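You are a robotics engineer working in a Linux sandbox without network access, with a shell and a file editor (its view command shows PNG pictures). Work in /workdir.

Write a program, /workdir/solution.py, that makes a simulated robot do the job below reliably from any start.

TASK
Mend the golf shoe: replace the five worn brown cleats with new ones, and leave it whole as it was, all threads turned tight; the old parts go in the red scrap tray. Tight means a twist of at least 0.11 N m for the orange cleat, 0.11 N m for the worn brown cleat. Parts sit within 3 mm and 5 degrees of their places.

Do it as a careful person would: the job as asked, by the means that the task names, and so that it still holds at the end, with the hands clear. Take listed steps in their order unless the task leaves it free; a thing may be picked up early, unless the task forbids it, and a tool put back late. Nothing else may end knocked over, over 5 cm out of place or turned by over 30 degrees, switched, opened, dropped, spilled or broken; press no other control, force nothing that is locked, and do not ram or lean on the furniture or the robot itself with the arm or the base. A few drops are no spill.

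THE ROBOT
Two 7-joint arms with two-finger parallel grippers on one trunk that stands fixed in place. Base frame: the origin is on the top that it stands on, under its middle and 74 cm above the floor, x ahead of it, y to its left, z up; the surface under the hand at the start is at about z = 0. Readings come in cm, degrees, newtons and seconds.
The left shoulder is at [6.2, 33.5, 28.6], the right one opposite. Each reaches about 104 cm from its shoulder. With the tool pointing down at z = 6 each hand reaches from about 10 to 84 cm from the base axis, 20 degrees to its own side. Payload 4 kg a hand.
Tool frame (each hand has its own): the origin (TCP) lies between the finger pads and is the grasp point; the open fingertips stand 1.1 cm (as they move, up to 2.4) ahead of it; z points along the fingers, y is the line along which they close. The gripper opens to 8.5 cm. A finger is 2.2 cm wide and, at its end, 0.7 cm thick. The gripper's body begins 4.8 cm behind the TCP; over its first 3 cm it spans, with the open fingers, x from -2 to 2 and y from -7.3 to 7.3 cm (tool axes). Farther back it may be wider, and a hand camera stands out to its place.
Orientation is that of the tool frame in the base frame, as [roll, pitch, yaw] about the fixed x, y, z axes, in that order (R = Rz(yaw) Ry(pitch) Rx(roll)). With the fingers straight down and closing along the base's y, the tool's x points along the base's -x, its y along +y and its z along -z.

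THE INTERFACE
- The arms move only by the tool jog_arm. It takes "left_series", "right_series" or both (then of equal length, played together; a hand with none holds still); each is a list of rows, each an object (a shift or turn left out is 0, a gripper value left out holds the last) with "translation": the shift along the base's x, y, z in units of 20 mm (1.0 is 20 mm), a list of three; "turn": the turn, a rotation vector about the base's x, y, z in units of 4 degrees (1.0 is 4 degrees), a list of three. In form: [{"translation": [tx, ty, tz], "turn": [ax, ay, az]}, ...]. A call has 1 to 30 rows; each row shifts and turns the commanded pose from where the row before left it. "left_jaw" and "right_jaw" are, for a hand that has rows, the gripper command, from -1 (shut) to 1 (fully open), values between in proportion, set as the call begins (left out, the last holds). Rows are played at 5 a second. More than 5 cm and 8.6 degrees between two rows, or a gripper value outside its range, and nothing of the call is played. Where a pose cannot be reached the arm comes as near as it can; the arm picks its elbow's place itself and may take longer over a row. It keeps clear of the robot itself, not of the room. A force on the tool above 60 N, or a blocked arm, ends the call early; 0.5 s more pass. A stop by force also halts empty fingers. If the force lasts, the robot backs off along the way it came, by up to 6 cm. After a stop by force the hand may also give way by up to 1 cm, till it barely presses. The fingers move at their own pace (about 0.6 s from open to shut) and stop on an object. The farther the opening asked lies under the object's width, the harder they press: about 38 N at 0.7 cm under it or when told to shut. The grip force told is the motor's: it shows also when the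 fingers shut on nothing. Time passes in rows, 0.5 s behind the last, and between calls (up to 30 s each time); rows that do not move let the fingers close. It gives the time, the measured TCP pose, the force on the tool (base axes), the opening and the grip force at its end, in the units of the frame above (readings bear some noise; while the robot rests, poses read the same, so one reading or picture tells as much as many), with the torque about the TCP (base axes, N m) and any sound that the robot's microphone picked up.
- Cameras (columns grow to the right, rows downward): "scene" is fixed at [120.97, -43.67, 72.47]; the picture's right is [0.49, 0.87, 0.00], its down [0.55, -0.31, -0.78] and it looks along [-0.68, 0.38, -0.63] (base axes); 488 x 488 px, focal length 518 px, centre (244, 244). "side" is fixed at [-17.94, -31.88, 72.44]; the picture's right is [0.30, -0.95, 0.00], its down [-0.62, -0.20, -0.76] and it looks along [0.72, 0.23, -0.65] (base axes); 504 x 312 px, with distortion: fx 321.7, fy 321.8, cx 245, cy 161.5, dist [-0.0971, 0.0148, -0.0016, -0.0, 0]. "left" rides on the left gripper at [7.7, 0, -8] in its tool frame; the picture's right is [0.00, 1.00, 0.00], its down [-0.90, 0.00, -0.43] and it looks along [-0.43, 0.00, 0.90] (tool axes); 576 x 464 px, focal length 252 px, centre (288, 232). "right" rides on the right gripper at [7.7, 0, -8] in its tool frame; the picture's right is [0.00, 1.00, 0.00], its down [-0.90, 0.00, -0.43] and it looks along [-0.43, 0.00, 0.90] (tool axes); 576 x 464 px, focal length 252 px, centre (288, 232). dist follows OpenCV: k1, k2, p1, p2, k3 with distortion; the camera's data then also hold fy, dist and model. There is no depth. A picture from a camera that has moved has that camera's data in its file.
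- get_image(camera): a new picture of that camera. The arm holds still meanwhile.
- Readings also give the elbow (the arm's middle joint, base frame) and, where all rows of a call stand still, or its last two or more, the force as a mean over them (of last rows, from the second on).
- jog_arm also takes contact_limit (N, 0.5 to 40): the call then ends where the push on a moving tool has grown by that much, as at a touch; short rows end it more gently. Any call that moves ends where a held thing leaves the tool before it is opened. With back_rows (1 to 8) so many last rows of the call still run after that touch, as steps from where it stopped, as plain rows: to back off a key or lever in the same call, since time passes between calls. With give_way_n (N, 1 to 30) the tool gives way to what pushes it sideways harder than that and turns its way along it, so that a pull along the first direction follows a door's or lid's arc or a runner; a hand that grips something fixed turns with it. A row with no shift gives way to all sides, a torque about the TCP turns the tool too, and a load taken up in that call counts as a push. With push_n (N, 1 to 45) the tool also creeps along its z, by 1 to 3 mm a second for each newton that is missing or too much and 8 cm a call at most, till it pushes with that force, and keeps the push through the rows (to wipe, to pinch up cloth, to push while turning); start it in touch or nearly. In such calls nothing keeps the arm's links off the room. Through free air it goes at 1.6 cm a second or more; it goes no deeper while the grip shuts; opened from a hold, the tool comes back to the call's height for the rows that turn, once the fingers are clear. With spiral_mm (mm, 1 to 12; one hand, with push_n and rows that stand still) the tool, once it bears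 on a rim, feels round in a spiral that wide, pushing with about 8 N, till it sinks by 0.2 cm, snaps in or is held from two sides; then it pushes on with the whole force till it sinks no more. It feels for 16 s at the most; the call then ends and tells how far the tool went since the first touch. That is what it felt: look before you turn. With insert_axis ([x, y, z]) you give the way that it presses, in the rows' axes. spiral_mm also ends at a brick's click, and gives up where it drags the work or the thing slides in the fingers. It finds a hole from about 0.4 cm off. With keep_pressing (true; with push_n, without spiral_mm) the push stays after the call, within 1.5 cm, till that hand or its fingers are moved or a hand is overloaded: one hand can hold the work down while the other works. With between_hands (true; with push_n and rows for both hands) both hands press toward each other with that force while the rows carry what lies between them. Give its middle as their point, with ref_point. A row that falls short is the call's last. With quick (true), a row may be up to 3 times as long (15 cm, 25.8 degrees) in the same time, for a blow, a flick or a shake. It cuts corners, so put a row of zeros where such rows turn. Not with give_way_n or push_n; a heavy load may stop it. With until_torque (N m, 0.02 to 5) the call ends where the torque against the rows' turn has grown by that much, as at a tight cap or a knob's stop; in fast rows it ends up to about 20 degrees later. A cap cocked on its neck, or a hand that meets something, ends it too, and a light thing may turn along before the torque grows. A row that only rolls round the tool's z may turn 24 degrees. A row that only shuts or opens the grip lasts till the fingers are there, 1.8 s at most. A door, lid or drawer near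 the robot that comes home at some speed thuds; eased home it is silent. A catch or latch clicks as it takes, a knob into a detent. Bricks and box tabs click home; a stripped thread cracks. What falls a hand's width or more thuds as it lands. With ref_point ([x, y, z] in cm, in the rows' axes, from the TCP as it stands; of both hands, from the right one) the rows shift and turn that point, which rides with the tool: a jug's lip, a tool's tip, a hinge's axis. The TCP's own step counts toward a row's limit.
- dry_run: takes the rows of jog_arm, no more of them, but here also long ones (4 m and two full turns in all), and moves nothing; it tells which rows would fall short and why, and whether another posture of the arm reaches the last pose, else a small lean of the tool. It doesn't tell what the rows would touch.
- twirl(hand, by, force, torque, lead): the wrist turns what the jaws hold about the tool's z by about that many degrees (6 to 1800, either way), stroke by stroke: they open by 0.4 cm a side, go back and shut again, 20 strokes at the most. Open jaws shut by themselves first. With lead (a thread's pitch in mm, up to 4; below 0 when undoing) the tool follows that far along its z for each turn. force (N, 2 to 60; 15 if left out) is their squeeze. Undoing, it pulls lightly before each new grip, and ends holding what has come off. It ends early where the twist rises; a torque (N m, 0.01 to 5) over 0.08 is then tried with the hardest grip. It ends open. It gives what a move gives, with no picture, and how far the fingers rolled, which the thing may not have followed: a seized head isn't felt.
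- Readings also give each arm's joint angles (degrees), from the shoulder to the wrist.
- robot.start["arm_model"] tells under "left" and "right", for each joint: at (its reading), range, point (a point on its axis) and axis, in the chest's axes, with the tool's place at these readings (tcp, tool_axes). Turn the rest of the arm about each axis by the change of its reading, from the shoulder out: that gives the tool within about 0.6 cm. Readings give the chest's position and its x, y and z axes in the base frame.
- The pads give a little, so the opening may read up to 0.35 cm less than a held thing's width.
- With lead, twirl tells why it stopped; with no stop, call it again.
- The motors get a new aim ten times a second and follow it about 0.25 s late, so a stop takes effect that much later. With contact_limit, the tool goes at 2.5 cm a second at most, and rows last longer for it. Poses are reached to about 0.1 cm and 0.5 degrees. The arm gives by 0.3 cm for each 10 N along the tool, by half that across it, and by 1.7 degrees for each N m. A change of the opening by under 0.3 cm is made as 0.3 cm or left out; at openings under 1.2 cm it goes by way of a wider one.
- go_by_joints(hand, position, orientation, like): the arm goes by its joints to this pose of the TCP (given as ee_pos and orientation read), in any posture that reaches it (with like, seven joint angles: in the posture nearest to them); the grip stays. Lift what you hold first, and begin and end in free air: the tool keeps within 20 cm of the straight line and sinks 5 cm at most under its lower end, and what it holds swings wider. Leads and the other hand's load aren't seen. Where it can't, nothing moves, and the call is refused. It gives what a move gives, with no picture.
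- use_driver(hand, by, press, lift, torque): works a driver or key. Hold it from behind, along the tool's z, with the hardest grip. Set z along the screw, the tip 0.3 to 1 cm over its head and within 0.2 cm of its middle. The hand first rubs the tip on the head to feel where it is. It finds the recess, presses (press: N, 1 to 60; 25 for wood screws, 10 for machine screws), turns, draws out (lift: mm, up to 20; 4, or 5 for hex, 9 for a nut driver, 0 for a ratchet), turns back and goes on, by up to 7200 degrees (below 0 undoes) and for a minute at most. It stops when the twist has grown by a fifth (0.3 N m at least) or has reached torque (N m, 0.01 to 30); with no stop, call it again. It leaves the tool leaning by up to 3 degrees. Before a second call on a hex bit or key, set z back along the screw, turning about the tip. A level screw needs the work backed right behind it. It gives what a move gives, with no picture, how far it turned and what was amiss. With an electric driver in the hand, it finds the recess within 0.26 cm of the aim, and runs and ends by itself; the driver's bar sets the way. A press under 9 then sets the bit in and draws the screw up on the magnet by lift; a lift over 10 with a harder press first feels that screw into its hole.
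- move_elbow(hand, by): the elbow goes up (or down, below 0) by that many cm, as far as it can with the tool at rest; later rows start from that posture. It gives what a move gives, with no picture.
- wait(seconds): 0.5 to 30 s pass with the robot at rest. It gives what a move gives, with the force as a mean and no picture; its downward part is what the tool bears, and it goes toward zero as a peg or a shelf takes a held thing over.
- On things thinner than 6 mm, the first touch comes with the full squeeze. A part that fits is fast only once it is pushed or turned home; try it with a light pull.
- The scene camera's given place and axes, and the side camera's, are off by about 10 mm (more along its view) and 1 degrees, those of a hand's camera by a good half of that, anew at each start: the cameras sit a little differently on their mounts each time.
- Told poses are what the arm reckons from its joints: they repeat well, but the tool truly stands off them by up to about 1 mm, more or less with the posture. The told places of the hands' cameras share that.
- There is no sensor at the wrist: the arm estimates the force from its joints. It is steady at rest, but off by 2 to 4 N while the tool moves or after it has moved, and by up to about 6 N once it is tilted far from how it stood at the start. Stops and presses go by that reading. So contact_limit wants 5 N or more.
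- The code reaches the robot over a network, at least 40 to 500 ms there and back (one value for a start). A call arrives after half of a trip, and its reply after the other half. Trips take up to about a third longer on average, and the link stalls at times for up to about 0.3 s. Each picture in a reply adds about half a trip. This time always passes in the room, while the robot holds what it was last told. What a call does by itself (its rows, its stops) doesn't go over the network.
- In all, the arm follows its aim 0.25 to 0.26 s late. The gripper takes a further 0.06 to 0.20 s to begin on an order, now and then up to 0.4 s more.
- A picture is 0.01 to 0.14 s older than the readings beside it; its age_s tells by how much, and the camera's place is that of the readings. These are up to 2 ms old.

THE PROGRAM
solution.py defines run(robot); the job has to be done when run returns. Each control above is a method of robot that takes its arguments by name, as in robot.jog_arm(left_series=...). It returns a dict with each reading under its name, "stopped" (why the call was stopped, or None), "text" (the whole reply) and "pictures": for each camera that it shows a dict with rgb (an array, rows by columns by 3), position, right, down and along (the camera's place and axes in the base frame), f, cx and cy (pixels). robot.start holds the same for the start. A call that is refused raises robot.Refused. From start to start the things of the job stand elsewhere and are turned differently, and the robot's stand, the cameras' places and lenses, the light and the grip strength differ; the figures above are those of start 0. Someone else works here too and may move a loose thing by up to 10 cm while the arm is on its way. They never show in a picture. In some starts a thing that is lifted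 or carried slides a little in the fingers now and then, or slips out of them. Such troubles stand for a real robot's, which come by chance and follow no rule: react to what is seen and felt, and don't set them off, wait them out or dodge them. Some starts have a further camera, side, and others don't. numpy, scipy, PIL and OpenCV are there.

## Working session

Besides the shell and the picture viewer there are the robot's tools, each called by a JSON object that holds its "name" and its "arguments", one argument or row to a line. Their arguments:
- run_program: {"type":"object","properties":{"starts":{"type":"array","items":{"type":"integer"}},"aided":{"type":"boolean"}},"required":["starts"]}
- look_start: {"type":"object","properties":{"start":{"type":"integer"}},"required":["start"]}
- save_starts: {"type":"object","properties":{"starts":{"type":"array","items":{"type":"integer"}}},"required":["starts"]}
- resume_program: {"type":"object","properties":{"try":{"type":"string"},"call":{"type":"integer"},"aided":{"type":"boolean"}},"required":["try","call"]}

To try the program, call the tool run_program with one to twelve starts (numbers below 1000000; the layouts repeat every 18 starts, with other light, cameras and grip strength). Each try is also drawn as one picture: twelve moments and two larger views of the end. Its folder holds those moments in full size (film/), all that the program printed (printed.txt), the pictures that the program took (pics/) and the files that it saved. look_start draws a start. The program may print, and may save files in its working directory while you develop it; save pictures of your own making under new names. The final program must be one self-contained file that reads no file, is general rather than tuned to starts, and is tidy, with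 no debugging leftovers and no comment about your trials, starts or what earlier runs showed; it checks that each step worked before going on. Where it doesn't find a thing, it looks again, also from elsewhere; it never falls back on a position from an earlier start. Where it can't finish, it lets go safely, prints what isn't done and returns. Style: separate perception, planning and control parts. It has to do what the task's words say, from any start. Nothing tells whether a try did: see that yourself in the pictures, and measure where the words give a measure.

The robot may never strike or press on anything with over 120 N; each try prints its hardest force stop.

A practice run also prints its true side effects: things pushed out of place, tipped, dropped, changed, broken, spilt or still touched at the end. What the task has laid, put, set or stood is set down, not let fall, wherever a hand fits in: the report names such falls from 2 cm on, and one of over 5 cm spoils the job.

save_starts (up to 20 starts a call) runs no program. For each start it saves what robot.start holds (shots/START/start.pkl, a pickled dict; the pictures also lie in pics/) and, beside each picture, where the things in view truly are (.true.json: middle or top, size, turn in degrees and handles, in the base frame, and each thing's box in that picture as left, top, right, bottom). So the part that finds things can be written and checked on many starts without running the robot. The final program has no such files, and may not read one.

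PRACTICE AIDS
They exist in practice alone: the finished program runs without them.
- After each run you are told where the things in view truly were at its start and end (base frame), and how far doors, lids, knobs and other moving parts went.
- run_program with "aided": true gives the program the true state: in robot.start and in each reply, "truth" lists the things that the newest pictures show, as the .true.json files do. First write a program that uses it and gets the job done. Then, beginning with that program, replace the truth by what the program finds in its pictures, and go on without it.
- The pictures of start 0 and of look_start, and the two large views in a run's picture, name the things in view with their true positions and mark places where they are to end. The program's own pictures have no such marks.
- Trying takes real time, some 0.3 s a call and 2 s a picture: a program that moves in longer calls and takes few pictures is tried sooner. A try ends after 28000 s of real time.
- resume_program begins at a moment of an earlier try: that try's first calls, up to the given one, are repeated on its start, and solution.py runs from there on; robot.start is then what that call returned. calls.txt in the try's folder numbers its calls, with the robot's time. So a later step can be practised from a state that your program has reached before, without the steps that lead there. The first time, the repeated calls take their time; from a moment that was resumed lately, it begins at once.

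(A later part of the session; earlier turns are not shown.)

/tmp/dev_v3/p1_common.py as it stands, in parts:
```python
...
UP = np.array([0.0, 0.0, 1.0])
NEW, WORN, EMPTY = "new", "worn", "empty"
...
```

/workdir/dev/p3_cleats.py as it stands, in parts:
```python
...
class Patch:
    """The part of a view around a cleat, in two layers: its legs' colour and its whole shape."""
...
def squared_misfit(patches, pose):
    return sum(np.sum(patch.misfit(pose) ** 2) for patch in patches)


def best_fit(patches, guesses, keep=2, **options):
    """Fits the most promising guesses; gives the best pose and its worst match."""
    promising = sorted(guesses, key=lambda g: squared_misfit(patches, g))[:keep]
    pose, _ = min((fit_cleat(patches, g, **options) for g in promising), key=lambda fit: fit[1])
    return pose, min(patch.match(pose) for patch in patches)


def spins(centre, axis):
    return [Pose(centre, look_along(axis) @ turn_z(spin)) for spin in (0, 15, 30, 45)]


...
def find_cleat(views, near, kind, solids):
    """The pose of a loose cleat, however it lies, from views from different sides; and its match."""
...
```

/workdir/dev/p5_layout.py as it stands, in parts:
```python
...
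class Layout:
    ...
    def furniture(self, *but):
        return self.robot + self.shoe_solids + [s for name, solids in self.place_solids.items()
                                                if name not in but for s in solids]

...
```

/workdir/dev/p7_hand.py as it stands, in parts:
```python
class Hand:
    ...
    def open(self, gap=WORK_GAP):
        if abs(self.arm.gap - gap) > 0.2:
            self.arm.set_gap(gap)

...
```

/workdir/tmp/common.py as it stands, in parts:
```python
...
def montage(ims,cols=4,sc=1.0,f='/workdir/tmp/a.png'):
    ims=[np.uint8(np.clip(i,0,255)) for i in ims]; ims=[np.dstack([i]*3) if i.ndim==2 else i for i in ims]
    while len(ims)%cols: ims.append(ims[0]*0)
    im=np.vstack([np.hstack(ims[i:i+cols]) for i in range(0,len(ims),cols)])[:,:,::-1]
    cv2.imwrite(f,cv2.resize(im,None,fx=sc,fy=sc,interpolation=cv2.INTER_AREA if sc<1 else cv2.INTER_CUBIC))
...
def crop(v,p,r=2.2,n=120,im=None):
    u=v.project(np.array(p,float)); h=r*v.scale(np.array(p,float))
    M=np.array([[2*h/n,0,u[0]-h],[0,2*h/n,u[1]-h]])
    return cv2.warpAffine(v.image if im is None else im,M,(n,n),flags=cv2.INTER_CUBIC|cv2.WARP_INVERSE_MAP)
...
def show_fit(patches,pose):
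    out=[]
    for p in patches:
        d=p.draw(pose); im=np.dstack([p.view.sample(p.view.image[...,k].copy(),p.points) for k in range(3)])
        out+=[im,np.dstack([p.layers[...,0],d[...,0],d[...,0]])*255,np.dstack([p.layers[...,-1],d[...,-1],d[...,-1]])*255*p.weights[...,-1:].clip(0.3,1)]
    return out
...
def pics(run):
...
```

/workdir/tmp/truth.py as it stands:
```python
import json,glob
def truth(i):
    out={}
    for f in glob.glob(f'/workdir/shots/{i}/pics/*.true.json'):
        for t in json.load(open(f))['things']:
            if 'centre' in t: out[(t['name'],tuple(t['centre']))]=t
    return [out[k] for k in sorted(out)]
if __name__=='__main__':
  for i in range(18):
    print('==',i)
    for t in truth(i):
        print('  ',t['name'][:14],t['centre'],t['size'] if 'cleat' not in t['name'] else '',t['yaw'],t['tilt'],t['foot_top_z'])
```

{"name": "run_program", "arguments": {
  "starts": [7,15,12,0,1,2,3,9,14,16,17,11],
  "aided": true
}}

```text
start 7: the program ran to its end; ended at 1148 s after 535 calls; force stops 0; side effects: none; picture: runs/017_start7/film.png
truly, at the start (base frame, cm): orange cleat middle [89.1, 2.2, 0.7], turned -54.0 degrees; orange cleat middle [58.9, -15.0, 0.7], turned -79.0 degrees; orange cleat middle [52.0, -6.6, 12.7], turned 0.0 degrees; orange cleat middle [72.4, -10.9, 0.7], turned -7.0 degrees; orange cleat middle [82.4, -16.4, 0.7], turned 119.0 degrees; orange cleat middle [91.8, -3.5, 0.7], turned 56.0 degrees; orange cleat middle [62.4, -3.5, 12.7], turned 0.0 degrees; worn brown cleat middle [38.8, -5.7, 12.7], turned 0.0 degrees; worn brown cleat middle [38.8, -1.3, 12.7], turned 0.0 degrees; worn brown cleat middle [52.0, -0.4, 12.7], turned 0.0 degrees; worn brown cleat middle [57.5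, -6.7, 12.7], turned 0.0 degrees; worn brown cleat middle [57.5, -0.3, 12.7], turned 0.0 degrees; red scrap tray top [20.0, -3.5, 0.4], turned 0.0 degrees; leaflet middle [59.6, 17.6, 13.3], turned 4.0 degrees; red scrap tray middle [20.0, -3.5, 1.5], turned 0.0 degrees
truly, at the end (base frame, cm): orange cleat middle [57.5, -6.7, 12.7], turned 117.0 degrees; orange cleat middle [38.8, -5.7, 12.7], turned 164.0 degrees; orange cleat middle [52.0, -6.6, 12.7], turned 0.0 degrees; orange cleat middle [38.8, -1.3, 12.7], turned 95.0 degrees; orange cleat middle [52.0, -0.4, 12.7], turned -69.0 degrees; orange cleat middle [57.5, -0.3, 12.7], turned -102.0 degrees; orange cleat middle [62.4, -3.5, 12.7], turned 0.0 degrees; worn brown cleat middle [14.3, -3.6, 1.6], turned -88.0 degrees; worn brown cleat middle [23.5, -3.2, 1.1], turned -146.0 degrees; worn brown cleat middle [19.7, -0.9, 1.1], turned -105.0 degrees; worn brown cleat middle [19.6, -5.2, 1.1], turned 134.0 degrees; worn brown cleat middle [15.1, -1.2, 1.1], turned -106.0 degrees; red scrap tray top [19.7, -3.4, 0.4], turned 0.0 degrees
Setback: the cleat has slipped out of the fingers
Done: all cleats are new and tight, the worn ones are in the tray.
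calls 535 pics 83 sim 1148s real 1221s cpu 97s

start 15: the program ran to its end; ended at 1156 s after 618 calls; force stops 0; side effects: none; picture: runs/017_start15/film.png
truly, at the start (base frame, cm): orange cleat middle [63.7, -13.7, 0.7], turned 28.0 degrees; orange cleat middle [86.9, 8.1, 0.7], turned 57.0 degrees; orange cleat middle [57.0, -6.6, 12.7], turned 0.0 degrees; orange cleat middle [60.3, 4.9, 0.7], turned -76.0 degrees; orange cleat middle [73.4, -12.0, 0.7], turned 102.0 degrees; orange cleat middle [66.5, 7.4, 0.7], turned -76.0 degrees; orange cleat middle [67.4, -3.5, 12.7], turned 0.0 degrees; worn brown cleat middle [43.8, -5.7, 12.7], turned 0.0 degrees; worn brown cleat middle [43.8, -1.3, 12.7], turned 0.0 degrees; worn brown cleat middle [57.0, -0.4, 12.7], turned 0.0 degrees; worn brown cleat middle [62.5, -6.7, 12.7], turned 0.0 degrees; worn brown cleat middle [62.5, -0.3, 12.7], turned 0.0 degrees; red scrap tray top [25.0, -3.5, 0.4], turned 0.0 degrees; red scrap tray middle [25.0, -3.5, 1.5], turned 0.0 degrees; leaflet middle [55.6, 29.8, 13.3], turned 0.0 degrees
truly, at the end (base frame, cm): orange cleat middle [43.8, -1.3, 12.7], turned -22.0 degrees; orange cleat middle [62.5, -6.7, 12.7], turned -95.0 degrees; orange cleat middle [57.0, -6.6, 12.7], turned 0.0 degrees; orange cleat middle [62.5, -0.3, 12.7], turned 82.0 degrees; orange cleat middle [57.0, -0.4, 12.7], turned -146.0 degrees; orange cleat middle [43.8, -5.7, 12.7], turned 156.0 degrees; orange cleat middle [67.4, -3.5, 12.7], turned 0.0 degrees; worn brown cleat middle [29.2, -5.8, 1.1], turned -169.0 degrees; worn brown cleat middle [20.6, -1.2, 1.1], turned 6.0 degrees; worn brown cleat middle [27.0, -1.0, 1.1], turned -105.0 degrees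; worn brown cleat middle [25.0, -5.9, 1.1], turned -165.0 degrees; worn brown cleat middle [20.9, -5.9, 1.1], turned -165.0 degrees; red scrap tray top [25.0, -3.5, 0.4], turned 0.0 degrees
Setback: the cleat has moved
Setback: there is no room to take the cleat
Setback: there is no room to take the cleat
Done: all cleats are new and tight, the worn ones are in the tray.
calls 618 pics 104 sim 1156s real 1275s cpu 129s

start 12: the program ran to its end; ended at 1021 s after 544 calls; force stops 0; side effects: none; picture: runs/017_start12/film.png
truly, at the start (base frame, cm): orange cleat middle [67.3, -12.2, 0.7], turned -175.0 degrees; orange cleat middle [76.9, 8.1, 0.7], turned 84.0 degrees; orange cleat middle [57.0, -6.6, 12.7], turned 0.0 degrees; orange cleat middle [63.8, 6.7, 0.7], turned -75.0 degrees; orange cleat middle [96.2, -1.7, 0.7], turned 93.0 degrees; orange cleat middle [74.4, -13.6, 0.7], turned 44.0 degrees; orange cleat middle [67.4, -3.5, 12.7], turned 0.0 degrees; worn brown cleat middle [43.8, -5.7, 12.7], turned 0.0 degrees; worn brown cleat middle [43.8, -1.3, 12.7], turned 0.0 degrees; worn brown cleat middle [57.0, -0.4, 12.7], turned 0.0 degrees; worn brown cleat middle [62.5, -6.7, 12.7], turned 0.0 degrees; worn brown cleat middle [62.5, -0.3, 12.7], turned 0.0 degrees; red scrap tray top [25.0, -3.5, 0.4], turned 0.0 degrees; leaflet middle [52.8, 26.1, 13.3], turned 12.0 degrees; red scrap tray middle [25.0, -3.5, 1.5], turned 0.0 degrees
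truly, at the end (base frame, cm): orange cleat middle [43.8, -1.3, 12.7], turned 139.0 degrees; orange cleat middle [62.5, -6.7, 12.7], turned -95.0 degrees; orange cleat middle [57.0, -6.6, 12.7], turned 0.0 degrees; orange cleat middle [43.8, -5.7, 12.7], turned -16.0 degrees; orange cleat middle [62.5, -0.3, 12.7], turned -62.0 degrees; orange cleat middle [57.0, -0.4, 12.7], turned 151.0 degrees; orange cleat middle [67.4, -3.5, 12.7], turned 0.0 degrees; worn brown cleat middle [29.3, -5.8, 1.1], turned -170.0 degrees; worn brown cleat middle [20.6, -1.0, 1.1], turned 6.0 degrees; worn brown cleat middle [27.0, -0.8, 1.1], turned -106.0 degrees; worn brown cleat middle [25.0, -5.7, 1.1], turned -164.0 degrees; worn brown cleat middle [20.9, -5.7, 1.1], turned -165.0 degrees; red scrap tray top [25.0, -3.5, 0.4], turned 0.0 degrees
Setback: the cleat has slipped out of the fingers
Done: all cleats are new and tight, the worn ones are in the tray.
calls 544 pics 84 sim 1021s real 1111s cpu 95s

start 0: the program ran to its end; ended at 1011 s after 552 calls; force stops 0; side effects: none; picture: runs/017_start0/film.png
truly, at the start (base frame, cm): orange cleat middle [86.0, -0.7, 1.1], turned 110.0 degrees; orange cleat middle [65.2, 9.1, 0.7], turned 150.0 degrees; orange cleat middle [52.0, -6.6, 12.7], turned 0.0 degrees; orange cleat middle [93.2, -4.5, 0.7], turned -134.0 degrees; orange cleat middle [65.2, -12.3, 0.7], turned 153.0 degrees; orange cleat middle [62.7, 3.4, 0.7], turned 147.0 degrees; orange cleat middle [62.4, -3.5, 12.7], turned 0.0 degrees; worn brown cleat middle [38.8, -5.7, 12.7], turned 0.0 degrees; worn brown cleat middle [38.8, -1.3, 12.7], turned 0.0 degrees; worn brown cleat middle [52.0, -0.4, 12.7], turned 0.0 degrees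; worn brown cleat middle [57.5, -6.7, 12.7], turned 0.0 degrees; worn brown cleat middle [57.5, -0.3, 12.7], turned 0.0 degrees; red scrap tray top [20.0, -3.5, 0.4], turned 0.0 degrees; leaflet middle [57.1, 28.9, 13.3], turned 1.0 degrees; red scrap tray middle [20.0, -3.5, 1.5], turned 0.0 degrees
truly, at the end (base frame, cm): orange cleat middle [57.5, -6.7, 12.7], turned -63.0 degrees; orange cleat middle [38.8, -5.7, 12.7], turned -47.0 degrees; orange cleat middle [52.0, -6.6, 12.7], turned 0.0 degrees; orange cleat middle [57.5, -0.3, 12.7], turned 63.0 degrees; orange cleat middle [52.0, -0.4, 12.7], turned 13.0 degrees; orange cleat middle [38.8, -1.3, 12.7], turned -134.0 degrees; orange cleat middle [62.4, -3.5, 12.7], turned 0.0 degrees; worn brown cleat middle [24.3, -1.0, 1.1], turned -173.0 degrees; worn brown cleat middle [16.0, -1.0, 1.1], turned -179.0 degrees; worn brown cleat middle [20.2, -1.1, 1.1], turned -166.0 degrees; worn brown cleat middle [24.4, -5.8, 1.1], turned 16.0 degrees; worn brown cleat middle [16.0, -5.8, 1.1], turned 15.0 degrees; red scrap tray top [20.0, -3.5, 0.4], turned 0.0 degrees
Setback: the cleat has moved
Done: all cleats are new and tight, the worn ones are in the tray.
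calls 552 pics 87 sim 1011s real 1140s cpu 100s

start 1: the program ran to its end; ended at 946 s after 477 calls; force stops 0; side effects: none; picture: runs/017_start1/film.png
truly, at the start (base frame, cm): orange cleat middle [23.2, 8.9, 0.7], turned 125.0 degrees; orange cleat middle [23.2, 16.1, 0.7], turned 123.0 degrees; orange cleat middle [48.0, 6.6, 12.7], turned -180.0 degrees; orange cleat middle [32.0, -4.4, 0.7], turned -122.0 degrees; orange cleat middle [50.3, -8.0, 0.7], turned -50.0 degrees; orange cleat middle [32.5, 3.8, 0.7], turned 1.0 degrees; orange cleat middle [37.6, 3.5, 12.7], turned -180.0 degrees; worn brown cleat middle [61.2, 5.7, 12.7], turned -180.0 degrees; worn brown cleat middle [61.2, 1.3, 12.7], turned -180.0 degrees; worn brown cleat middle [48.0, 0.4, 12.7], turned -180.0 degrees; worn brown cleat middle [42.5, 6.7, 12.7], turned -180.0 degrees; worn brown cleat middle [42.5, 0.3, 12.7], turned -180.0 degrees; red scrap tray top [80.0, 3.5, 0.4], turned -180.0 degrees; leaflet middle [59.7, -22.4, 13.3], turned 180.0 degrees; white cleat holder middle [19.0, 2.1, 0.9], turned 179.0 degrees
truly, at the end (base frame, cm): orange cleat middle [42.5, 6.7, 12.7], turned -16.0 degrees; orange cleat middle [42.5, 0.3, 12.7], turned -72.0 degrees; orange cleat middle [48.0, 6.6, 12.7], turned -180.0 degrees; orange cleat middle [48.0, 0.4, 12.7], turned 69.0 degrees; orange cleat middle [61.2, 5.7, 12.7], turned 138.0 degrees; orange cleat middle [61.2, 1.3, 12.7], turned -42.0 degrees; orange cleat middle [37.6, 3.5, 12.7], turned -180.0 degrees; worn brown cleat middle [82.8, 4.2, 1.1], turned 48.0 degrees; worn brown cleat middle [76.0, 6.3, 1.1], turned 46.0 degrees; worn brown cleat middle [75.5, 1.6, 1.1], turned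 51.0 degrees; worn brown cleat middle [80.4, 0.9, 1.1], turned 39.0 degrees; worn brown cleat middle [80.6, 5.9, 1.1], turned 54.0 degrees; red scrap tray top [80.3, 3.8, 0.4], turned 179.0 degrees
Setback: the cleat has moved
Done: all cleats are new and tight, the worn ones are in the tray.
calls 477 pics 75 sim 946s real 1032s cpu 90s

start 2: the program ran to its end; ended at 1170 s after 599 calls; force stops 0; side effects: none; picture: runs/017_start2/film.png
truly, at the start (base frame, cm): orange cleat middle [45.9, -12.9, 0.7], turned 134.0 degrees; orange cleat middle [81.9, 7.7, 0.7], turned -19.0 degrees; orange cleat middle [52.0, -6.6, 12.7], turned 0.0 degrees; orange cleat middle [72.3, -12.2, 0.7], turned -81.0 degrees; orange cleat middle [46.0, 4.2, 0.7], turned 145.0 degrees; orange cleat middle [67.6, -9.6, 0.7], turned -89.0 degrees; orange cleat middle [62.4, -3.5, 12.7], turned 0.0 degrees; worn brown cleat middle [38.8, -5.7, 12.7], turned 0.0 degrees; worn brown cleat middle [38.8, -1.3, 12.7], turned 0.0 degrees; worn brown cleat middle [52.0, -0.4, 12.7], turned 0.0 degrees; worn brown cleat middle [57.5, -6.7, 12.7], turned 0.0 degrees; worn brown cleat middle [57.5, -0.3, 12.7], turned 0.0 degrees; red scrap tray top [20.0, -3.5, 0.4], turned 0.0 degrees; leaflet middle [41.1, 21.0, 13.3], turned -4.0 degrees; red scrap tray middle [20.0, -3.5, 1.5], turned 0.0 degrees
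truly, at the end (base frame, cm): orange cleat middle [38.8, -5.7, 12.7], turned 39.0 degrees; orange cleat middle [57.5, -0.3, 12.7], turned -178.0 degrees; orange cleat middle [52.0, -6.6, 12.7], turned 0.0 degrees; orange cleat middle [57.5, -6.7, 12.7], turned 9.0 degrees; orange cleat middle [52.0, -0.4, 12.7], turned -55.0 degrees; orange cleat middle [38.8, -1.3, 12.7], turned 105.0 degrees; orange cleat middle [62.4, -3.5, 12.7], turned 0.0 degrees; worn brown cleat middle [24.1, -3.8, 1.1], turned -142.0 degrees; worn brown cleat middle [20.1, -1.5, 1.1], turned -57.0 degrees; worn brown cleat middle [15.7, -1.3, 1.1], turned -166.0 degrees; worn brown cleat middle [16.0, -6.1, 1.1], turned 16.0 degrees; worn brown cleat middle [20.2, -6.2, 1.1], turned 15.0 degrees; red scrap tray top [20.0, -3.6, 0.4], turned 0.0 degrees
Setback: the cleat has slipped out of the fingers
Done: all cleats are new and tight, the worn ones are in the tray.
calls 599 pics 95 sim 1170s real 1276s cpu 111s

start 3: the program ran to its end; ended at 1153 s after 523 calls; force stops 0; side effects: none; picture: runs/017_start3/film.png
truly, at the start (base frame, cm): orange cleat middle [93.9, 3.6, 0.7], turned -166.0 degrees; orange cleat middle [53.8, 8.4, 0.7], turned -70.0 degrees; orange cleat middle [57.0, -6.6, 12.7], turned 0.0 degrees; orange cleat middle [81.7, -16.3, 0.7], turned 82.0 degrees; orange cleat middle [60.3, 5.9, 0.7], turned -10.0 degrees; orange cleat middle [96.9, -8.8, 0.7], turned 179.0 degrees; orange cleat middle [67.4, -3.5, 12.7], turned 0.0 degrees; worn brown cleat middle [43.8, -5.7, 12.7], turned 0.0 degrees; worn brown cleat middle [43.8, -1.3, 12.7], turned 0.0 degrees; worn brown cleat middle [57.0, -0.4, 12.7], turned 0.0 degrees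; worn brown cleat middle [62.5, -6.7, 12.7], turned 0.0 degrees; worn brown cleat middle [62.5, -0.3, 12.7], turned 0.0 degrees; red scrap tray top [25.0, -3.5, 0.4], turned 0.0 degrees; leaflet middle [48.6, 25.2, 13.3], turned -2.0 degrees; red scrap tray middle [25.0, -3.5, 1.5], turned 0.0 degrees
truly, at the end (base frame, cm): orange cleat middle [62.5, -6.7, 12.7], turned -11.0 degrees; orange cleat middle [43.8, -5.7, 12.7], turned 2.0 degrees; orange cleat middle [57.0, -6.6, 12.7], turned 0.0 degrees; orange cleat middle [57.0, -0.4, 12.7], turned -68.0 degrees; orange cleat middle [43.8, -1.3, 12.7], turned 69.0 degrees; orange cleat middle [62.5, -0.3, 12.7], turned 6.0 degrees; orange cleat middle [67.4, -3.5, 12.7], turned 0.0 degrees; worn brown cleat middle [29.0, -1.1, 1.1], turned -167.0 degrees; worn brown cleat middle [20.6, -1.2, 1.1], turned -173.0 degrees; worn brown cleat middle [24.8, -1.2, 1.1], turned -165.0 degrees; worn brown cleat middle [27.2, -5.9, 1.1], turned -45.0 degrees; worn brown cleat middle [20.9, -5.9, 1.1], turned 15.0 degrees; red scrap tray top [25.0, -3.5, 0.4], turned 0.0 degrees
Done: all cleats are new and tight, the worn ones are in the tray.
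calls 523 pics 81 sim 1152s real 1208s cpu 87s

start 9: the program ran to its end; ended at 1038 s after 555 calls; force stops 0; side effects: none; picture: runs/017_start9/film.png
truly, at the start (base frame, cm): orange cleat middle [92.9, -3.0, 0.7], turned -62.0 degrees; orange cleat middle [76.4, 8.8, 0.7], turned -13.0 degrees; orange cleat middle [52.0, -6.6, 12.7], turned 0.0 degrees; orange cleat middle [73.8, -13.9, 0.7], turned -180.0 degrees; orange cleat middle [54.7, -14.5, 0.7], turned -149.0 degrees; orange cleat middle [82.3, 4.8, 0.7], turned -68.0 degrees; orange cleat middle [62.4, -3.5, 12.7], turned 0.0 degrees; worn brown cleat middle [38.8, -5.7, 12.7], turned 0.0 degrees; worn brown cleat middle [38.8, -1.3, 12.7], turned 0.0 degrees; worn brown cleat middle [52.0, -0.4, 12.7], turned 0.0 degrees; worn brown cleat middle [57.5, -6.7, 12.7], turned 0.0 degrees; worn brown cleat middle [57.5, -0.3, 12.7], turned 0.0 degrees; red scrap tray top [20.0, -3.5, 0.4], turned 0.0 degrees; leaflet middle [52.0, 27.5, 13.3], turned 6.0 degrees; red scrap tray middle [20.0, -3.5, 1.5], turned 0.0 degrees
truly, at the end (base frame, cm): orange cleat middle [57.5, -0.3, 12.7], turned 117.0 degrees; orange cleat middle [52.0, -0.4, 12.7], turned -176.0 degrees; orange cleat middle [52.0, -6.6, 12.7], turned 0.0 degrees; orange cleat middle [38.8, -1.3, 12.7], turned 96.0 degrees; orange cleat middle [38.8, -5.7, 12.7], turned 166.0 degrees; orange cleat middle [57.5, -6.7, 12.7], turned -121.0 degrees; orange cleat middle [62.4, -3.5, 12.7], turned 0.0 degrees; worn brown cleat middle [24.2, -3.4, 1.1], turned -135.0 degrees; worn brown cleat middle [19.9, -1.2, 1.1], turned -117.0 degrees; worn brown cleat middle [15.7, -1.2, 1.1], turned -165.0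 degrees; worn brown cleat middle [16.3, -6.0, 1.1], turned 18.0 degrees; worn brown cleat middle [20.4, -5.9, 1.1], turned 16.0 degrees; red scrap tray top [20.0, -3.5, 0.4], turned 0.0 degrees
Setback: the cleat could not be made out where it was seen
Done: all cleats are new and tight, the worn ones are in the tray.
calls 555 pics 87 sim 1038s real 1144s cpu 95s

start 14: the program ran to its end; ended at 1032 s after 552 calls; force stops 0; side effects: none; picture: runs/017_start14/film.png
truly, at the start (base frame, cm): orange cleat middle [59.9, -13.9, 0.7], turned 38.0 degrees; orange cleat middle [88.1, 0.2, 0.7], turned -37.0 degrees; orange cleat middle [52.0, -6.6, 12.7], turned 0.0 degrees; orange cleat middle [77.1, 7.4, 0.7], turned 3.0 degrees; orange cleat middle [73.2, -3.9, 0.7], turned -16.0 degrees; orange cleat middle [55.4, 7.6, 0.7], turned -152.0 degrees; orange cleat middle [62.4, -3.5, 12.7], turned 0.0 degrees; worn brown cleat middle [38.8, -5.7, 12.7], turned 0.0 degrees; worn brown cleat middle [38.8, -1.3, 12.7], turned 0.0 degrees; worn brown cleat middle [52.0, -0.4, 12.7], turned 0.0 degrees; worn brown cleat middle [57.5, -6.7, 12.7], turned 0.0 degrees; worn brown cleat middle [57.5, -0.3, 12.7], turned 0.0 degrees; red scrap tray top [20.0, -3.5, 0.4], turned 0.0 degrees; leaflet middle [55.9, 24.2, 13.3], turned -4.0 degrees; red scrap tray middle [20.0, -3.5, 1.5], turned 0.0 degrees
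truly, at the end (base frame, cm): orange cleat middle [38.8, -1.3, 12.7], turned 9.0 degrees; orange cleat middle [57.5, -0.3, 12.7], turned 142.0 degrees; orange cleat middle [52.0, -6.6, 12.7], turned 0.0 degrees; orange cleat middle [57.5, -6.7, 12.7], turned 151.0 degrees; orange cleat middle [52.0, -0.4, 12.7], turned 123.0 degrees; orange cleat middle [38.8, -5.7, 12.7], turned -81.0 degrees; orange cleat middle [62.4, -3.5, 12.7], turned 0.0 degrees; worn brown cleat middle [24.4, -1.2, 1.1], turned -174.0 degrees; worn brown cleat middle [16.1, -1.1, 1.1], turned -164.0 degrees; worn brown cleat middle [20.1, -1.1, 1.1], turned -167.0 degrees; worn brown cleat middle [24.3, -6.0, 1.1], turned -164.0 degrees; worn brown cleat middle [16.0, -6.0, 1.1], turned -166.0 degrees; red scrap tray top [20.0, -3.5, 0.4], turned 0.0 degrees
Done: all cleats are new and tight, the worn ones are in the tray.
calls 552 pics 83 sim 1032s real 1135s cpu 99s

start 16: the program ran to its end; ended at 1203 s after 682 calls; force stops 0; side effects: none; picture: runs/017_start16/film.png
truly, at the start (base frame, cm): orange cleat middle [51.7, -14.2, 0.7], turned 17.0 degrees; orange cleat middle [65.5, -14.3, 0.7], turned -61.0 degrees; orange cleat middle [52.0, -6.6, 12.7], turned 0.0 degrees; orange cleat middle [79.0, 6.1, 0.7], turned 104.0 degrees; orange cleat middle [47.1, -12.3, 0.7], turned 90.0 degrees; orange cleat middle [91.4, -4.7, 0.7], turned -17.0 degrees; orange cleat middle [62.4, -3.5, 12.7], turned 0.0 degrees; worn brown cleat middle [38.8, -5.7, 12.7], turned 0.0 degrees; worn brown cleat middle [38.8, -1.3, 12.7], turned 0.0 degrees; worn brown cleat middle [52.0, -0.4, 12.7], turned 0.0 degrees; worn brown cleat middle [57.5, -6.7, 12.7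], turned 0.0 degrees; worn brown cleat middle [57.5, -0.3, 12.7], turned 0.0 degrees; red scrap tray top [20.0, -3.5, 0.4], turned 0.0 degrees; leaflet middle [41.0, 24.7, 13.3], turned 16.0 degrees; red scrap tray middle [20.0, -3.5, 1.5], turned 0.0 degrees
truly, at the end (base frame, cm): orange cleat middle [38.8, -1.3, 12.7], turned -45.0 degrees; orange cleat middle [52.0, -0.4, 12.7], turned 50.0 degrees; orange cleat middle [52.0, -6.6, 12.7], turned 0.0 degrees; orange cleat middle [57.5, -6.7, 12.7], turned -72.0 degrees; orange cleat middle [38.8, -5.7, 12.7], turned 127.0 degrees; orange cleat middle [57.5, -0.3, 12.7], turned -178.0 degrees; orange cleat middle [62.4, -3.5, 12.7], turned 0.0 degrees; worn brown cleat middle [24.0, -1.0, 1.1], turned -174.0 degrees; worn brown cleat middle [15.6, -1.1, 1.1], turned -178.0 degrees; worn brown cleat middle [19.9, -1.1, 1.1], turned -166.0 degrees; worn brown cleat middle [24.1, -5.8, 1.1], turned 16.0 degrees; worn brown cleat middle [15.7, -5.7, 1.1], turned 15.0 degrees; red scrap tray top [20.0, -3.5, 0.4], turned 0.0 degrees
Setback: the cleat has slipped out of the fingers
Setback: the cleat has slipped out of the fingers
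Setback: the cleat has slipped out of the fingers
Done: all cleats are new and tight, the worn ones are in the tray.
calls 682 pics 114 sim 1203s real 1339s cpu 121s

start 17: the program ran to its end; ended at 1142 s after 542 calls; force stops 0; side effects: none; picture: runs/017_start17/film.png
truly, at the start (base frame, cm): orange cleat middle [33.4, -1.6, 0.7], turned -51.0 degrees; orange cleat middle [7.8, 4.6, 0.7], turned -109.0 degrees; orange cleat middle [48.0, 6.6, 12.7], turned 180.0 degrees; orange cleat middle [44.8, 13.1, 0.7], turned 160.0 degrees; orange cleat middle [12.8, -3.5, 0.7], turned 99.0 degrees; orange cleat middle [43.3, -3.7, 0.7], turned -88.0 degrees; orange cleat middle [37.6, 3.5, 12.7], turned 180.0 degrees; worn brown cleat middle [61.2, 5.7, 12.7], turned 180.0 degrees; worn brown cleat middle [61.2, 1.3, 12.7], turned 180.0 degrees; worn brown cleat middle [48.0, 0.4, 12.7], turned 180.0 degrees; worn brown cleat middle [42.5, 6.7, 12.7], turned 180.0 degrees; worn brown cleat middle [42.5, 0.3, 12.7], turned 180.0 degrees; red scrap tray top [80.0, 3.5, 0.4], turned -180.0 degrees; leaflet middle [50.0, -28.2, 13.3], turned 174.0 degrees; white cleat holder middle [22.0, 3.5, 0.9], turned -180.0 degrees
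truly, at the end (base frame, cm): orange cleat middle [48.0, 0.4, 12.7], turned -117.0 degrees; orange cleat middle [42.5, 0.3, 12.7], turned 17.0 degrees; orange cleat middle [48.0, 6.6, 12.7], turned 180.0 degrees; orange cleat middle [61.2, 5.7, 12.7], turned -148.0 degrees; orange cleat middle [42.5, 6.7, 12.7], turned -4.0 degrees; orange cleat middle [61.2, 1.3, 12.7], turned 133.0 degrees; orange cleat middle [37.6, 3.5, 12.7], turned 180.0 degrees; worn brown cleat middle [83.5, 4.2, 1.1], turned 39.0 degrees; worn brown cleat middle [76.1, 6.1, 1.1], turned 74.0 degrees; worn brown cleat middle [75.9, 1.3, 1.1], turned 51.0 degrees; worn brown cleat middle [80.0, 6.3, 1.1], turned 48.0 degrees; worn brown cleat middle [80.7, 0.8, 1.1], turned 54.0 degrees; red scrap tray top [80.4, 3.9, 0.4], turned -180.0 degrees
Done: all cleats are new and tight, the worn ones are in the tray.
calls 542 pics 83 sim 1142s real 1209s cpu 97s

start 11: the program ran to its end; ended at 1246 s after 609 calls; force stops 0; side effects: none; picture: runs/017_start11/film.png
truly, at the start (base frame, cm): orange cleat middle [94.0, 4.2, 0.7], turned 43.0 degrees; orange cleat middle [54.6, 5.2, 0.7], turned -172.0 degrees; orange cleat middle [57.0, -6.6, 12.7], turned 0.0 degrees; orange cleat middle [96.6, -4.2, 0.7], turned 29.0 degrees; orange cleat middle [85.6, 8.4, 0.7], turned -159.0 degrees; orange cleat middle [65.6, 3.2, 0.7], turned 85.0 degrees; orange cleat middle [67.4, -3.5, 12.7], turned 0.0 degrees; worn brown cleat middle [43.8, -5.7, 12.7], turned 0.0 degrees; worn brown cleat middle [43.8, -1.3, 12.7], turned 0.0 degrees; worn brown cleat middle [57.0, -0.4, 12.7], turned 0.0 degrees; worn brown cleat middle [62.5, -6.7, 12.7], turned 0.0 degrees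; worn brown cleat middle [62.5, -0.3, 12.7], turned 0.0 degrees; red scrap tray top [25.0, -3.5, 0.4], turned 0.0 degrees; leaflet middle [59.6, 28.8, 13.3], turned 4.0 degrees; red scrap tray middle [25.0, -3.5, 1.5], turned 0.0 degrees
truly, at the end (base frame, cm): orange cleat middle [62.5, -6.7, 12.7], turned -165.0 degrees; orange cleat middle [43.8, -5.7, 12.7], turned -71.0 degrees; orange cleat middle [57.0, -6.6, 12.7], turned 0.0 degrees; orange cleat middle [62.5, -0.3, 12.7], turned -149.0 degrees; orange cleat middle [57.0, -0.4, 12.7], turned 17.0 degrees; orange cleat middle [43.8, -1.3, 12.7], turned -111.0 degrees; orange cleat middle [67.4, -3.5, 12.7], turned 0.0 degrees; worn brown cleat middle [29.2, -0.7, 1.1], turned -168.0 degrees; worn brown cleat middle [20.7, -0.7, 1.1], turned -174.0 degrees; worn brown cleat middle [29.3, -5.5, 1.1], turned -166.0 degrees; worn brown cleat middle [24.9, -0.3, 1.1], turned -165.0 degrees; worn brown cleat middle [25.1, -6.0, 1.1], turned 135.0 degrees; red scrap tray top [24.9, -3.1, 0.4], turned 0.0 degrees
Setback: the cleat has moved
Setback: the cleat has slipped out of the fingers
Done: all cleats are new and tight, the worn ones are in the tray.
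calls 609 pics 100 sim 1246s real 1309s cpu 113s
```

```bash
cd /workdir && ls runs | tail -14 && grep -n -B12 -A3 "no room" runs/017_start15/debug.txt | cut -c1-220 | head -70
```

```text
015_start8
016_start12
017_start0
017_start1
017_start11
017_start12
017_start14
017_start15
017_start16
017_start17
017_start2
017_start3
017_start7
017_start9
157- 208   388s   pic 36 [20.6  -1.17  7.43] gap 2.45 [('worn', [20.6, -1.1, 5.1], 5.0, 0)]
158- 209   391s   feel [20.56 -1.22  4.3 ] short 0.07 F [-1.2 -0.9  0.3]
159- 210   391s   pic 37 [20.62 -1.19  4.3 ] gap 2.45 [('worn', [20.6, -1.2, 2.0], 6.0, 1)]
160- 210   391s   > lay_down <[20.56 -1.22  2.7 ] ax[ 0.  0. -1.] y180> 1.20
161- 211   395s     stopped: stopped in row 12 (right hand): the force on the tool changed by as much as was asked; the commanded pose now 
162- 211   395s     feel [20.56 -1.22  2.7 ] short 0.72 F [-0.9 -0.5 -0.3]
163- 214   399s > fetch new
164- 214   399s   > examine S(new [65.    1.75  0.9 ] f1)
165- 219   408s     pic 38 [58.05  7.58  5.85] gap 3.6 [('oran', [65.1, 1.7, 0.7], -84.0, 0)]
166- 222   415s     pic 39 [ 67.14 -10.06  16.41] gap 3.6 [('worn', [62.5, -6.7, 12.7], 0.0, 0)]
167- 222   415s     < find_cleat [65.    1.75  0.9 ] new -> (<[65.05  1.65  0.61] ax[-0.4   0.56  0.72] y-145> 0.81) [0.8]
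168- 222   415s   < examine  -> <[65.05  1.65  0.61] ax[-0.4   0.56  0.72] y-145> [2.6]
169: 222   415s ! fetch Trouble('there is no room to take the cleat')
170- 222   415s > recover 
171- 223   415s   pic 40 [ 67.07 -10.    16.45] gap 3.6 [('worn', [62.5, -6.7, 12.7], 0.0, 0)]
172- 223   415s > fetch new
--
370- 498   940s   pic 76 [20.64 -5.87  7.46] gap 2.36 [('worn', [20.7, -5.8, 5.1], -165.0, 0)]
371- 499   943s   feel [20.62 -5.89  4.36] short 0.15 F [-0.9 -1.2 -0.1]
372- 500   943s   pic 77 [20.77 -5.88  4.36] gap 2.36 [('worn', [20.8, -5.9, 2.0], -165.0, 0)]
373- 500   943s   > lay_down <[20.62 -5.89  2.76] ax[ 0.  0. -1.] y-0> 1.20
374- 501   946s     stopped: stopped in row 11 (right hand): the force on the tool changed by as much as was asked; the commanded pose now 
375- 501   946s     feel [20.62 -5.89  2.76] short 0.72 F [ 0.3 -1.2  0. ]
376- 504   950s > fetch new
377- 504   950s   > examine S(new [65.05  1.65  0.61] f2)
378- 507   956s     pic 78 [58.15  7.43  5.6 ] gap 3.64 [('oran', [65.1, 1.7, 0.7], -84.0, 0)]
379- 510   962s     pic 79 [ 67.15 -10.03  16.33] gap 3.64 [('oran', [62.5, -6.7, 12.7], -95.0, 0)]
380- 510   962s     < find_cleat [65.    1.75  0.9 ] new -> (<[65.03  1.68  0.66] ax[-0.46  0.45  0.76] y-142> 0.81) [0.8]
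381- 510   962s   < examine  -> <[65.03  1.68  0.66] ax[-0.46  0.45  0.76] y-142> [2.7]
382: 510   962s ! fetch Trouble('there is no room to take the cleat')
383- 510   962s > recover 
384- 511   962s   pic 80 [67.07 -9.99 16.39] gap 3.64 [('oran', [62.5, -6.7, 12.7], -95.0, 0)]
385- 511   962s > fetch new
```

```bash
cd /workdir && awk '/> scrap/{f=1} /> fetch|> unscrew|> audit/{f=0} f' runs/017_start17/debug.txt | cut -c1-200 | head -60; grep -c "travel" runs/017_*/debug.txt; grep -h "dry:" runs/017_*/debug.txt | cut -c1-220 | head
```

```text
  87   190s > scrap 
  90   197s   feel [81.29  3.89  7.23] short 0.10 F [ 1.1  0.2 -1.8]
  91   197s   pic 17 [81.3   3.88  7.33] gap 2.41 [('worn', [82.0, 3.5, 5.3], 43.0, 24)]
  92   201s   feel [81.29  3.89  4.13] short 0.12 F [ 1.   0.3 -1. ]
  93   201s   pic 18 [81.41  3.9   4.13] gap 2.41 [('worn', [82.1, 3.4, 2.1], 43.0, 24)]
  93   201s   > lay_down <[81.29  3.89  2.53] ax[ 0.35 -0.21 -0.91] y-31> 1.20
  94   205s     stopped: stopped in row 14 (left hand): the force on the tool changed by as much as was asked; the commanded pose now l
  94   205s     feel [81.29  3.89  2.53] short 0.56 F [ 0.6 -1.1  0.7]
 185   389s > scrap 
 188   394s   feel [75.29  5.97  7.29] short 0.03 F [-0.6  1.1  0.5]
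 189   394s   pic 30 [75.3   5.99  7.3 ] gap 2.37 [('worn', [75.6, 6.0, 5.2], 74.0, 12)]
 190   399s   feel [75.29  5.97  4.19] short 0.23 F [ 0.1 -0.5  0.4]
 191   399s   pic 31 [75.5   6.01  4.11] gap 2.37 [('worn', [75.9, 6.0, 2.0], 74.0, 12)]
 191   399s   > lay_down <[75.29  5.97  2.59] ax[ 0.21 -0.   -0.98] y-1> 1.20
 192   403s     stopped: stopped in row 14 (left hand): the force on the tool changed by as much as was asked; the commanded pose now l
 192   403s     feel [75.29  5.97  2.59] short 0.68 F [-0.6  0.8  0.4]
 281   589s > scrap 
 284   596s   feel [75.31  1.36  7.38] short 0.04 F [-0.7  0.4 -1.3]
 285   596s   pic 43 [75.31  1.36  7.34] gap 2.44 [('worn', [75.7, 1.2, 5.2], 51.0, 12)]
 286   600s   feel [75.31  1.36  4.28] short 0.17 F [-0.4  0.1  0.6]
 287   600s   pic 44 [75.48  1.38  4.27] gap 2.44 [('worn', [75.8, 1.2, 2.1], 51.0, 12)]
 287   600s   > lay_down <[75.31  1.36  2.68] ax[ 0.18 -0.11 -0.98] y-31> 1.20
 288   605s     feel [75.31  1.36  2.68] short 0.63 F [-1.3  2.   4.4]
 367   778s > scrap 
 370   785s   feel [79.55  6.12  7.35] short 0.10 F [-0.4  0.9 -1.7]
 371   785s   pic 54 [79.46  6.14  7.37] gap 2.41 [('worn', [79.8, 5.9, 5.2], 46.0, 12)]
 372   789s   feel [79.55  6.12  4.25] short 0.15 F [0.8 0.2 0.5]
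 373   789s   pic 55 [79.7   6.12  4.24] gap 2.41 [('worn', [80.0, 5.9, 2.1], 46.0, 12)]
 373   789s   > lay_down <[79.55  6.12  2.65] ax[ 0.18 -0.11 -0.98] y-31> 1.20
 374   794s     feel [79.55  6.12  2.65] short 0.61 F [-1.3  0.5  4.8]
 449   954s > scrap 
 452   963s   feel [79.08  1.58  7.24] short 0.03 F [ 0.6  0.  -0.8]
 453   963s   pic 65 [79.07  1.57  7.22] gap 2.44 [('worn', [79.9, 1.1, 5.2], 57.0, 24)]
 454   967s   feel [79.08  1.58  4.14] short 0.20 F [ 1.3 -0.2 -0.6]
 455   967s   pic 66 [79.23  1.58  4.02] gap 2.44 [('worn', [80.0, 1.1, 2.1], 56.0, 24)]
 455   967s   > lay_down <[79.08  1.58  2.54] ax[ 0.35 -0.21 -0.91] y-31> 1.20
 456   971s     stopped: stopped in row 14 (left hand): the force on the tool changed by as much as was asked; the commanded pose now l
 456   971s     feel [79.08  1.58  2.54] short 0.60 F [ 0.1 -0.3  0.1]
runs/017_start0/debug.txt:0
runs/017_start1/debug.txt:0
runs/017_start11/debug.txt:0
runs/017_start12/debug.txt:0
runs/017_start14/debug.txt:0
runs/017_start15/debug.txt:0
runs/017_start16/debug.txt:0
runs/017_start17/debug.txt:0
runs/017_start2/debug.txt:0
runs/017_start3/debug.txt:0
runs/017_start7/debug.txt:0
runs/017_start9/debug.txt:0
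```

View /workdir/runs/017_start16/film.png

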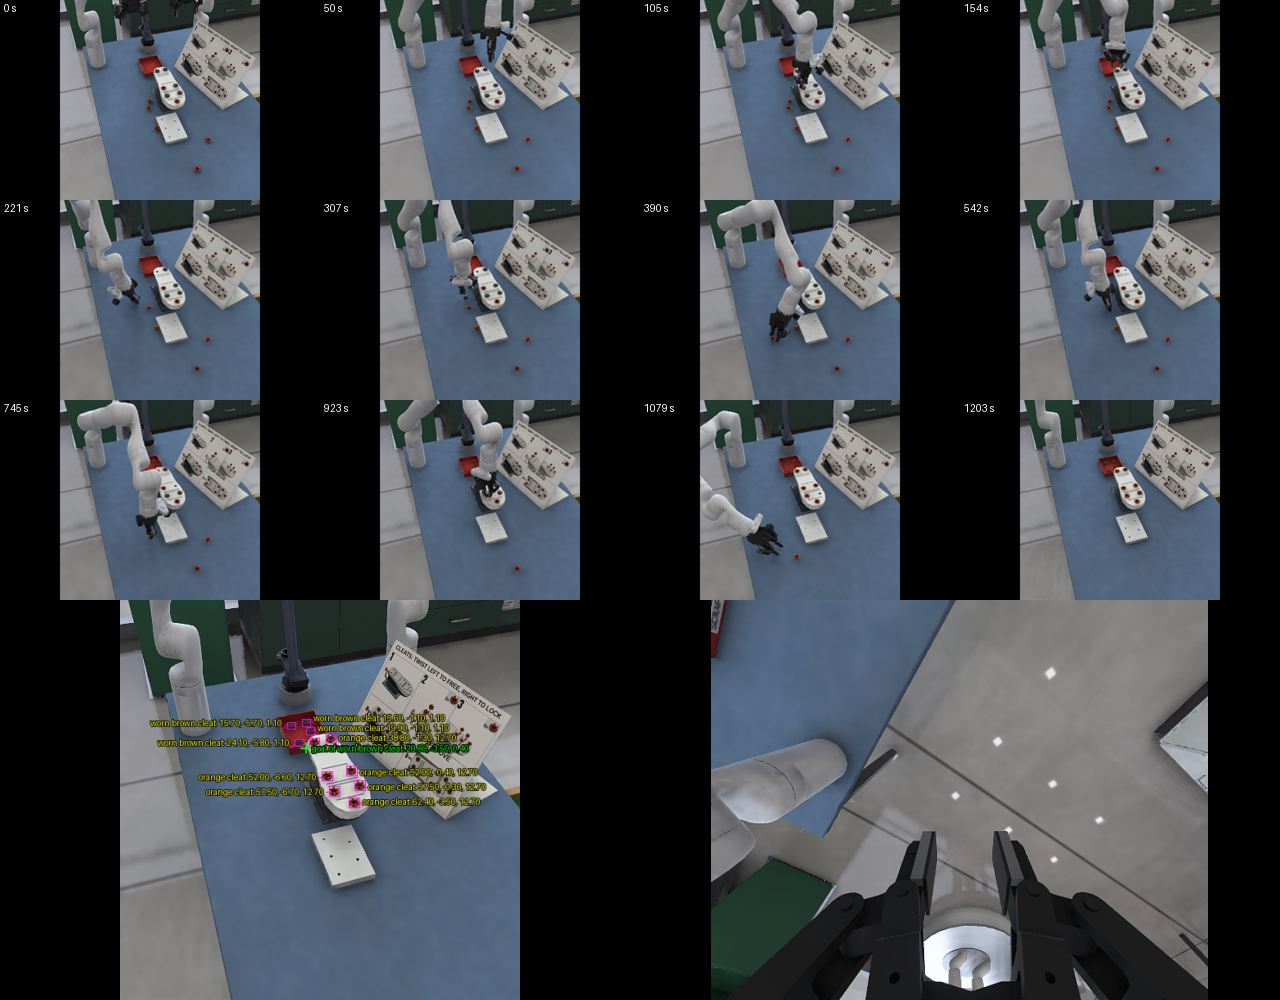

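```bash
cd /workdir && export OMP_NUM_THREADS=1 && cat > tmp/t27.py <<'E'
exec(open('/workdir/tmp/common.py').read())
view,L=pics('017_start15')
vs=[view(38),view(39)]
pose,m=find_cleat(vs,np.array([65,1.75,0.9]),NEW,L.furniture()); print(pose.p,pose.axis,m)
P=[Patch(v,pose.p,NEW,L.furniture()) for v in vs]
lv,lm=best_fit(P,spins(np.array([65.05,1.7,0.9]),UP),2,leeway=(1,1,1,0.01,0.01)); print(lv.p,lm,squared_misfit(P,lv),squared_misfit(P,pose))
ims=show_fit(P,pose)+show_fit(P,lv)
ims=[cv2.resize(np.float32(i),(200,200)) for i in ims]+[crop(v,pose.p,7,200) for v in vs]+[cv2.resize(np.dstack([p.shown]*3)*255,(200,200)) for p in P]
montage(ims,6,1)
E
python tmp/t27.py; sed -n 385,425p runs/017_start15/debug.txt | cut -c1-200
```

```text
[65.05  1.65  0.61] [-0.4   0.56  0.72] 0.8105979052681107
[64.85  1.81  1.06] 0.6767258960618073 248.94621061240485 171.3421086396745
 511   962s > fetch new
 511   962s   > park 
 514   978s   > study_sole 
 517   983s     pic 81 [55.7   1.34 32.84] gap 3.56 [('oran', [57.0, -0.4, 12.7], -146.0, 0)]
 520   987s     pic 82 [56.95 -6.64 22.75] gap 3.56 [('oran', [57.0, -6.6, 12.7], 0.0, 0)]
 520   987s     < set_place leaflet <[64.9  21.64  0.  ] ax[0. 0. 1.] y3> -> None [0.0]
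 523   992s     pic 83 [62.71  7.03 20.21] gap 3.56 [('oran', [57.0, -0.4, 12.7], -146.0, 0)]
 526   996s     pic 84 [46.6  -2.88 22.98] gap 3.56 [('oran', [43.8, -1.3, 12.7], -22.0, 0)]
 529  1001s     pic 85 [51.31  7.63 23.67] gap 3.56 [('oran', [57.0, -0.4, 12.7], -146.0, 0)]
 532  1005s     pic 86 [59.96 -2.9  21.01] gap 3.56 [('oran', [57.0, -0.4, 12.7], -146.0, 0)]
 532  1005s     < calibrate <[54.84 -3.49  0.2 ] ax[0. 0. 1.] y0> -> (<[55.02 -3.48  0.02] ax[0. 0. 1.] y-0> 0.16) [0.7]
 532  1005s     < calibrate <[55.02 -3.48  0.02] ax[0. 0. 1.] y-0> -> (<[55.02 -3.47  0.03] ax[0. 0. 1.] y-0> 0.19) [0.9]
 532  1005s   < study_sole  -> . [3.5]
 532  1005s   > examine S(new [65.03  1.68  0.66] f3)
 535  1011s     pic 87 [61.19  8.04  7.79] gap 3.56 [('oran', [65.1, 1.7, 0.7], -84.0, 0)]
 539  1021s     pic 88 [65.55  5.07  9.66] gap 3.56 [('oran', [67.4, -3.5, 12.7], 0.0, 0)]
 539  1021s     < find_cleat [65.    1.75  0.9 ] new -> (<[65.09  1.78  0.95] ax[ 0. -0.  1.] y97> 0.97) [0.7]
 539  1021s   < examine  -> <[65.09  1.77  0.93] ax[ 0. -0.  1.] y97> [2.4]
 539  1021s   > pick <[65.09  1.77  0.93] ax[ 0. -0.  1.] y97> new 3.60
 542  1026s       pic 89 [65.15  5.52  6.31] gap 3.56 [('oran', [65.1, 1.7, 0.7], -84.0, 0)]
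 542  1026s       < find_again <[65.09  1.77  0.93] ax[ 0. -0.  1.] y97> new -> (<[65.07  1.85  0.93] ax[ 0.01 -0.01  1.  ] y95> 0.97) [0.1]
 542  1026s     < aim <[65.09  1.77  0.93] ax[ 0. -0.  1.] y97> new -> [-0.02  0.08  0.  ] [0.1]
 544  1031s     feel [65.07  2.98  2.98] short 0.14 F [0.4 0.8 0.4]
 544  1031s     > take <[65.07  1.85  0.93] ax[ 0. -0.  1.] y97> new <[65.07  2.79  2.75] ax[-0.   -0.64 -0.77] y90>
 545  1031s         pic 90 [65.2   2.95  3.01] gap 3.56 [('oran', [65.1, 1.7, 0.7], -84.0, 0)]
 545  1031s         < find_again <[65.07  1.85  0.93] ax[ 0. -0.  1.] y97> new -> (<[65.1   1.68  0.91] ax[ 0.01 -0.01  1.  ] y95> 0.91) [0.1]
 545  1031s       < aim <[65.07  1.85  0.93] ax[ 0. -0.  1.] y97> new -> [ 0.03 -0.16 -0.  ] [0.1]
 546  1033s       feel [65.1   2.62  2.75] short 0.09 F [0.1 0.  1.1]
 549  1038s > put_aside 
 549  1038s   > set_down 
 552  1042s     pic 91 [46.58 10.39  4.18] gap 2.45 [('oran', [45.9, 10.0, 2.1], -143.0, 1)]
 553  1043s     > lay_down <[46.59 10.41  2.15] ax[-0.56 -0.32 -0.76] y30> 1.00
 554  1046s       stopped: stopped in row 10 (left hand): the force on the tool changed by as much as was asked; the commanded pose now l
 554  1046s       feel [46.59 10.41  2.15] short 0.60 F [-0.7  0.9  0.1]
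 556  1048s   < set_down  -> . [1.1]
 556  1048s   > back_off 4.50
 557  1050s > fetch new
 557  1050s   > park 
 559  1057s   > examine S(new [45.88  9.89  1.12] f1)
 562  1064s     pic 92 [41.23 11.6  10.23] gap 3.64 [('oran', [45.9, 9.9, 0.7], -143.0, 0)]
 566  1068s     pic 93 [46.99  9.47 10.53] gap 3.64 [('oran', [45.9, 9.9, 0.7], -143.0, 0)]
```

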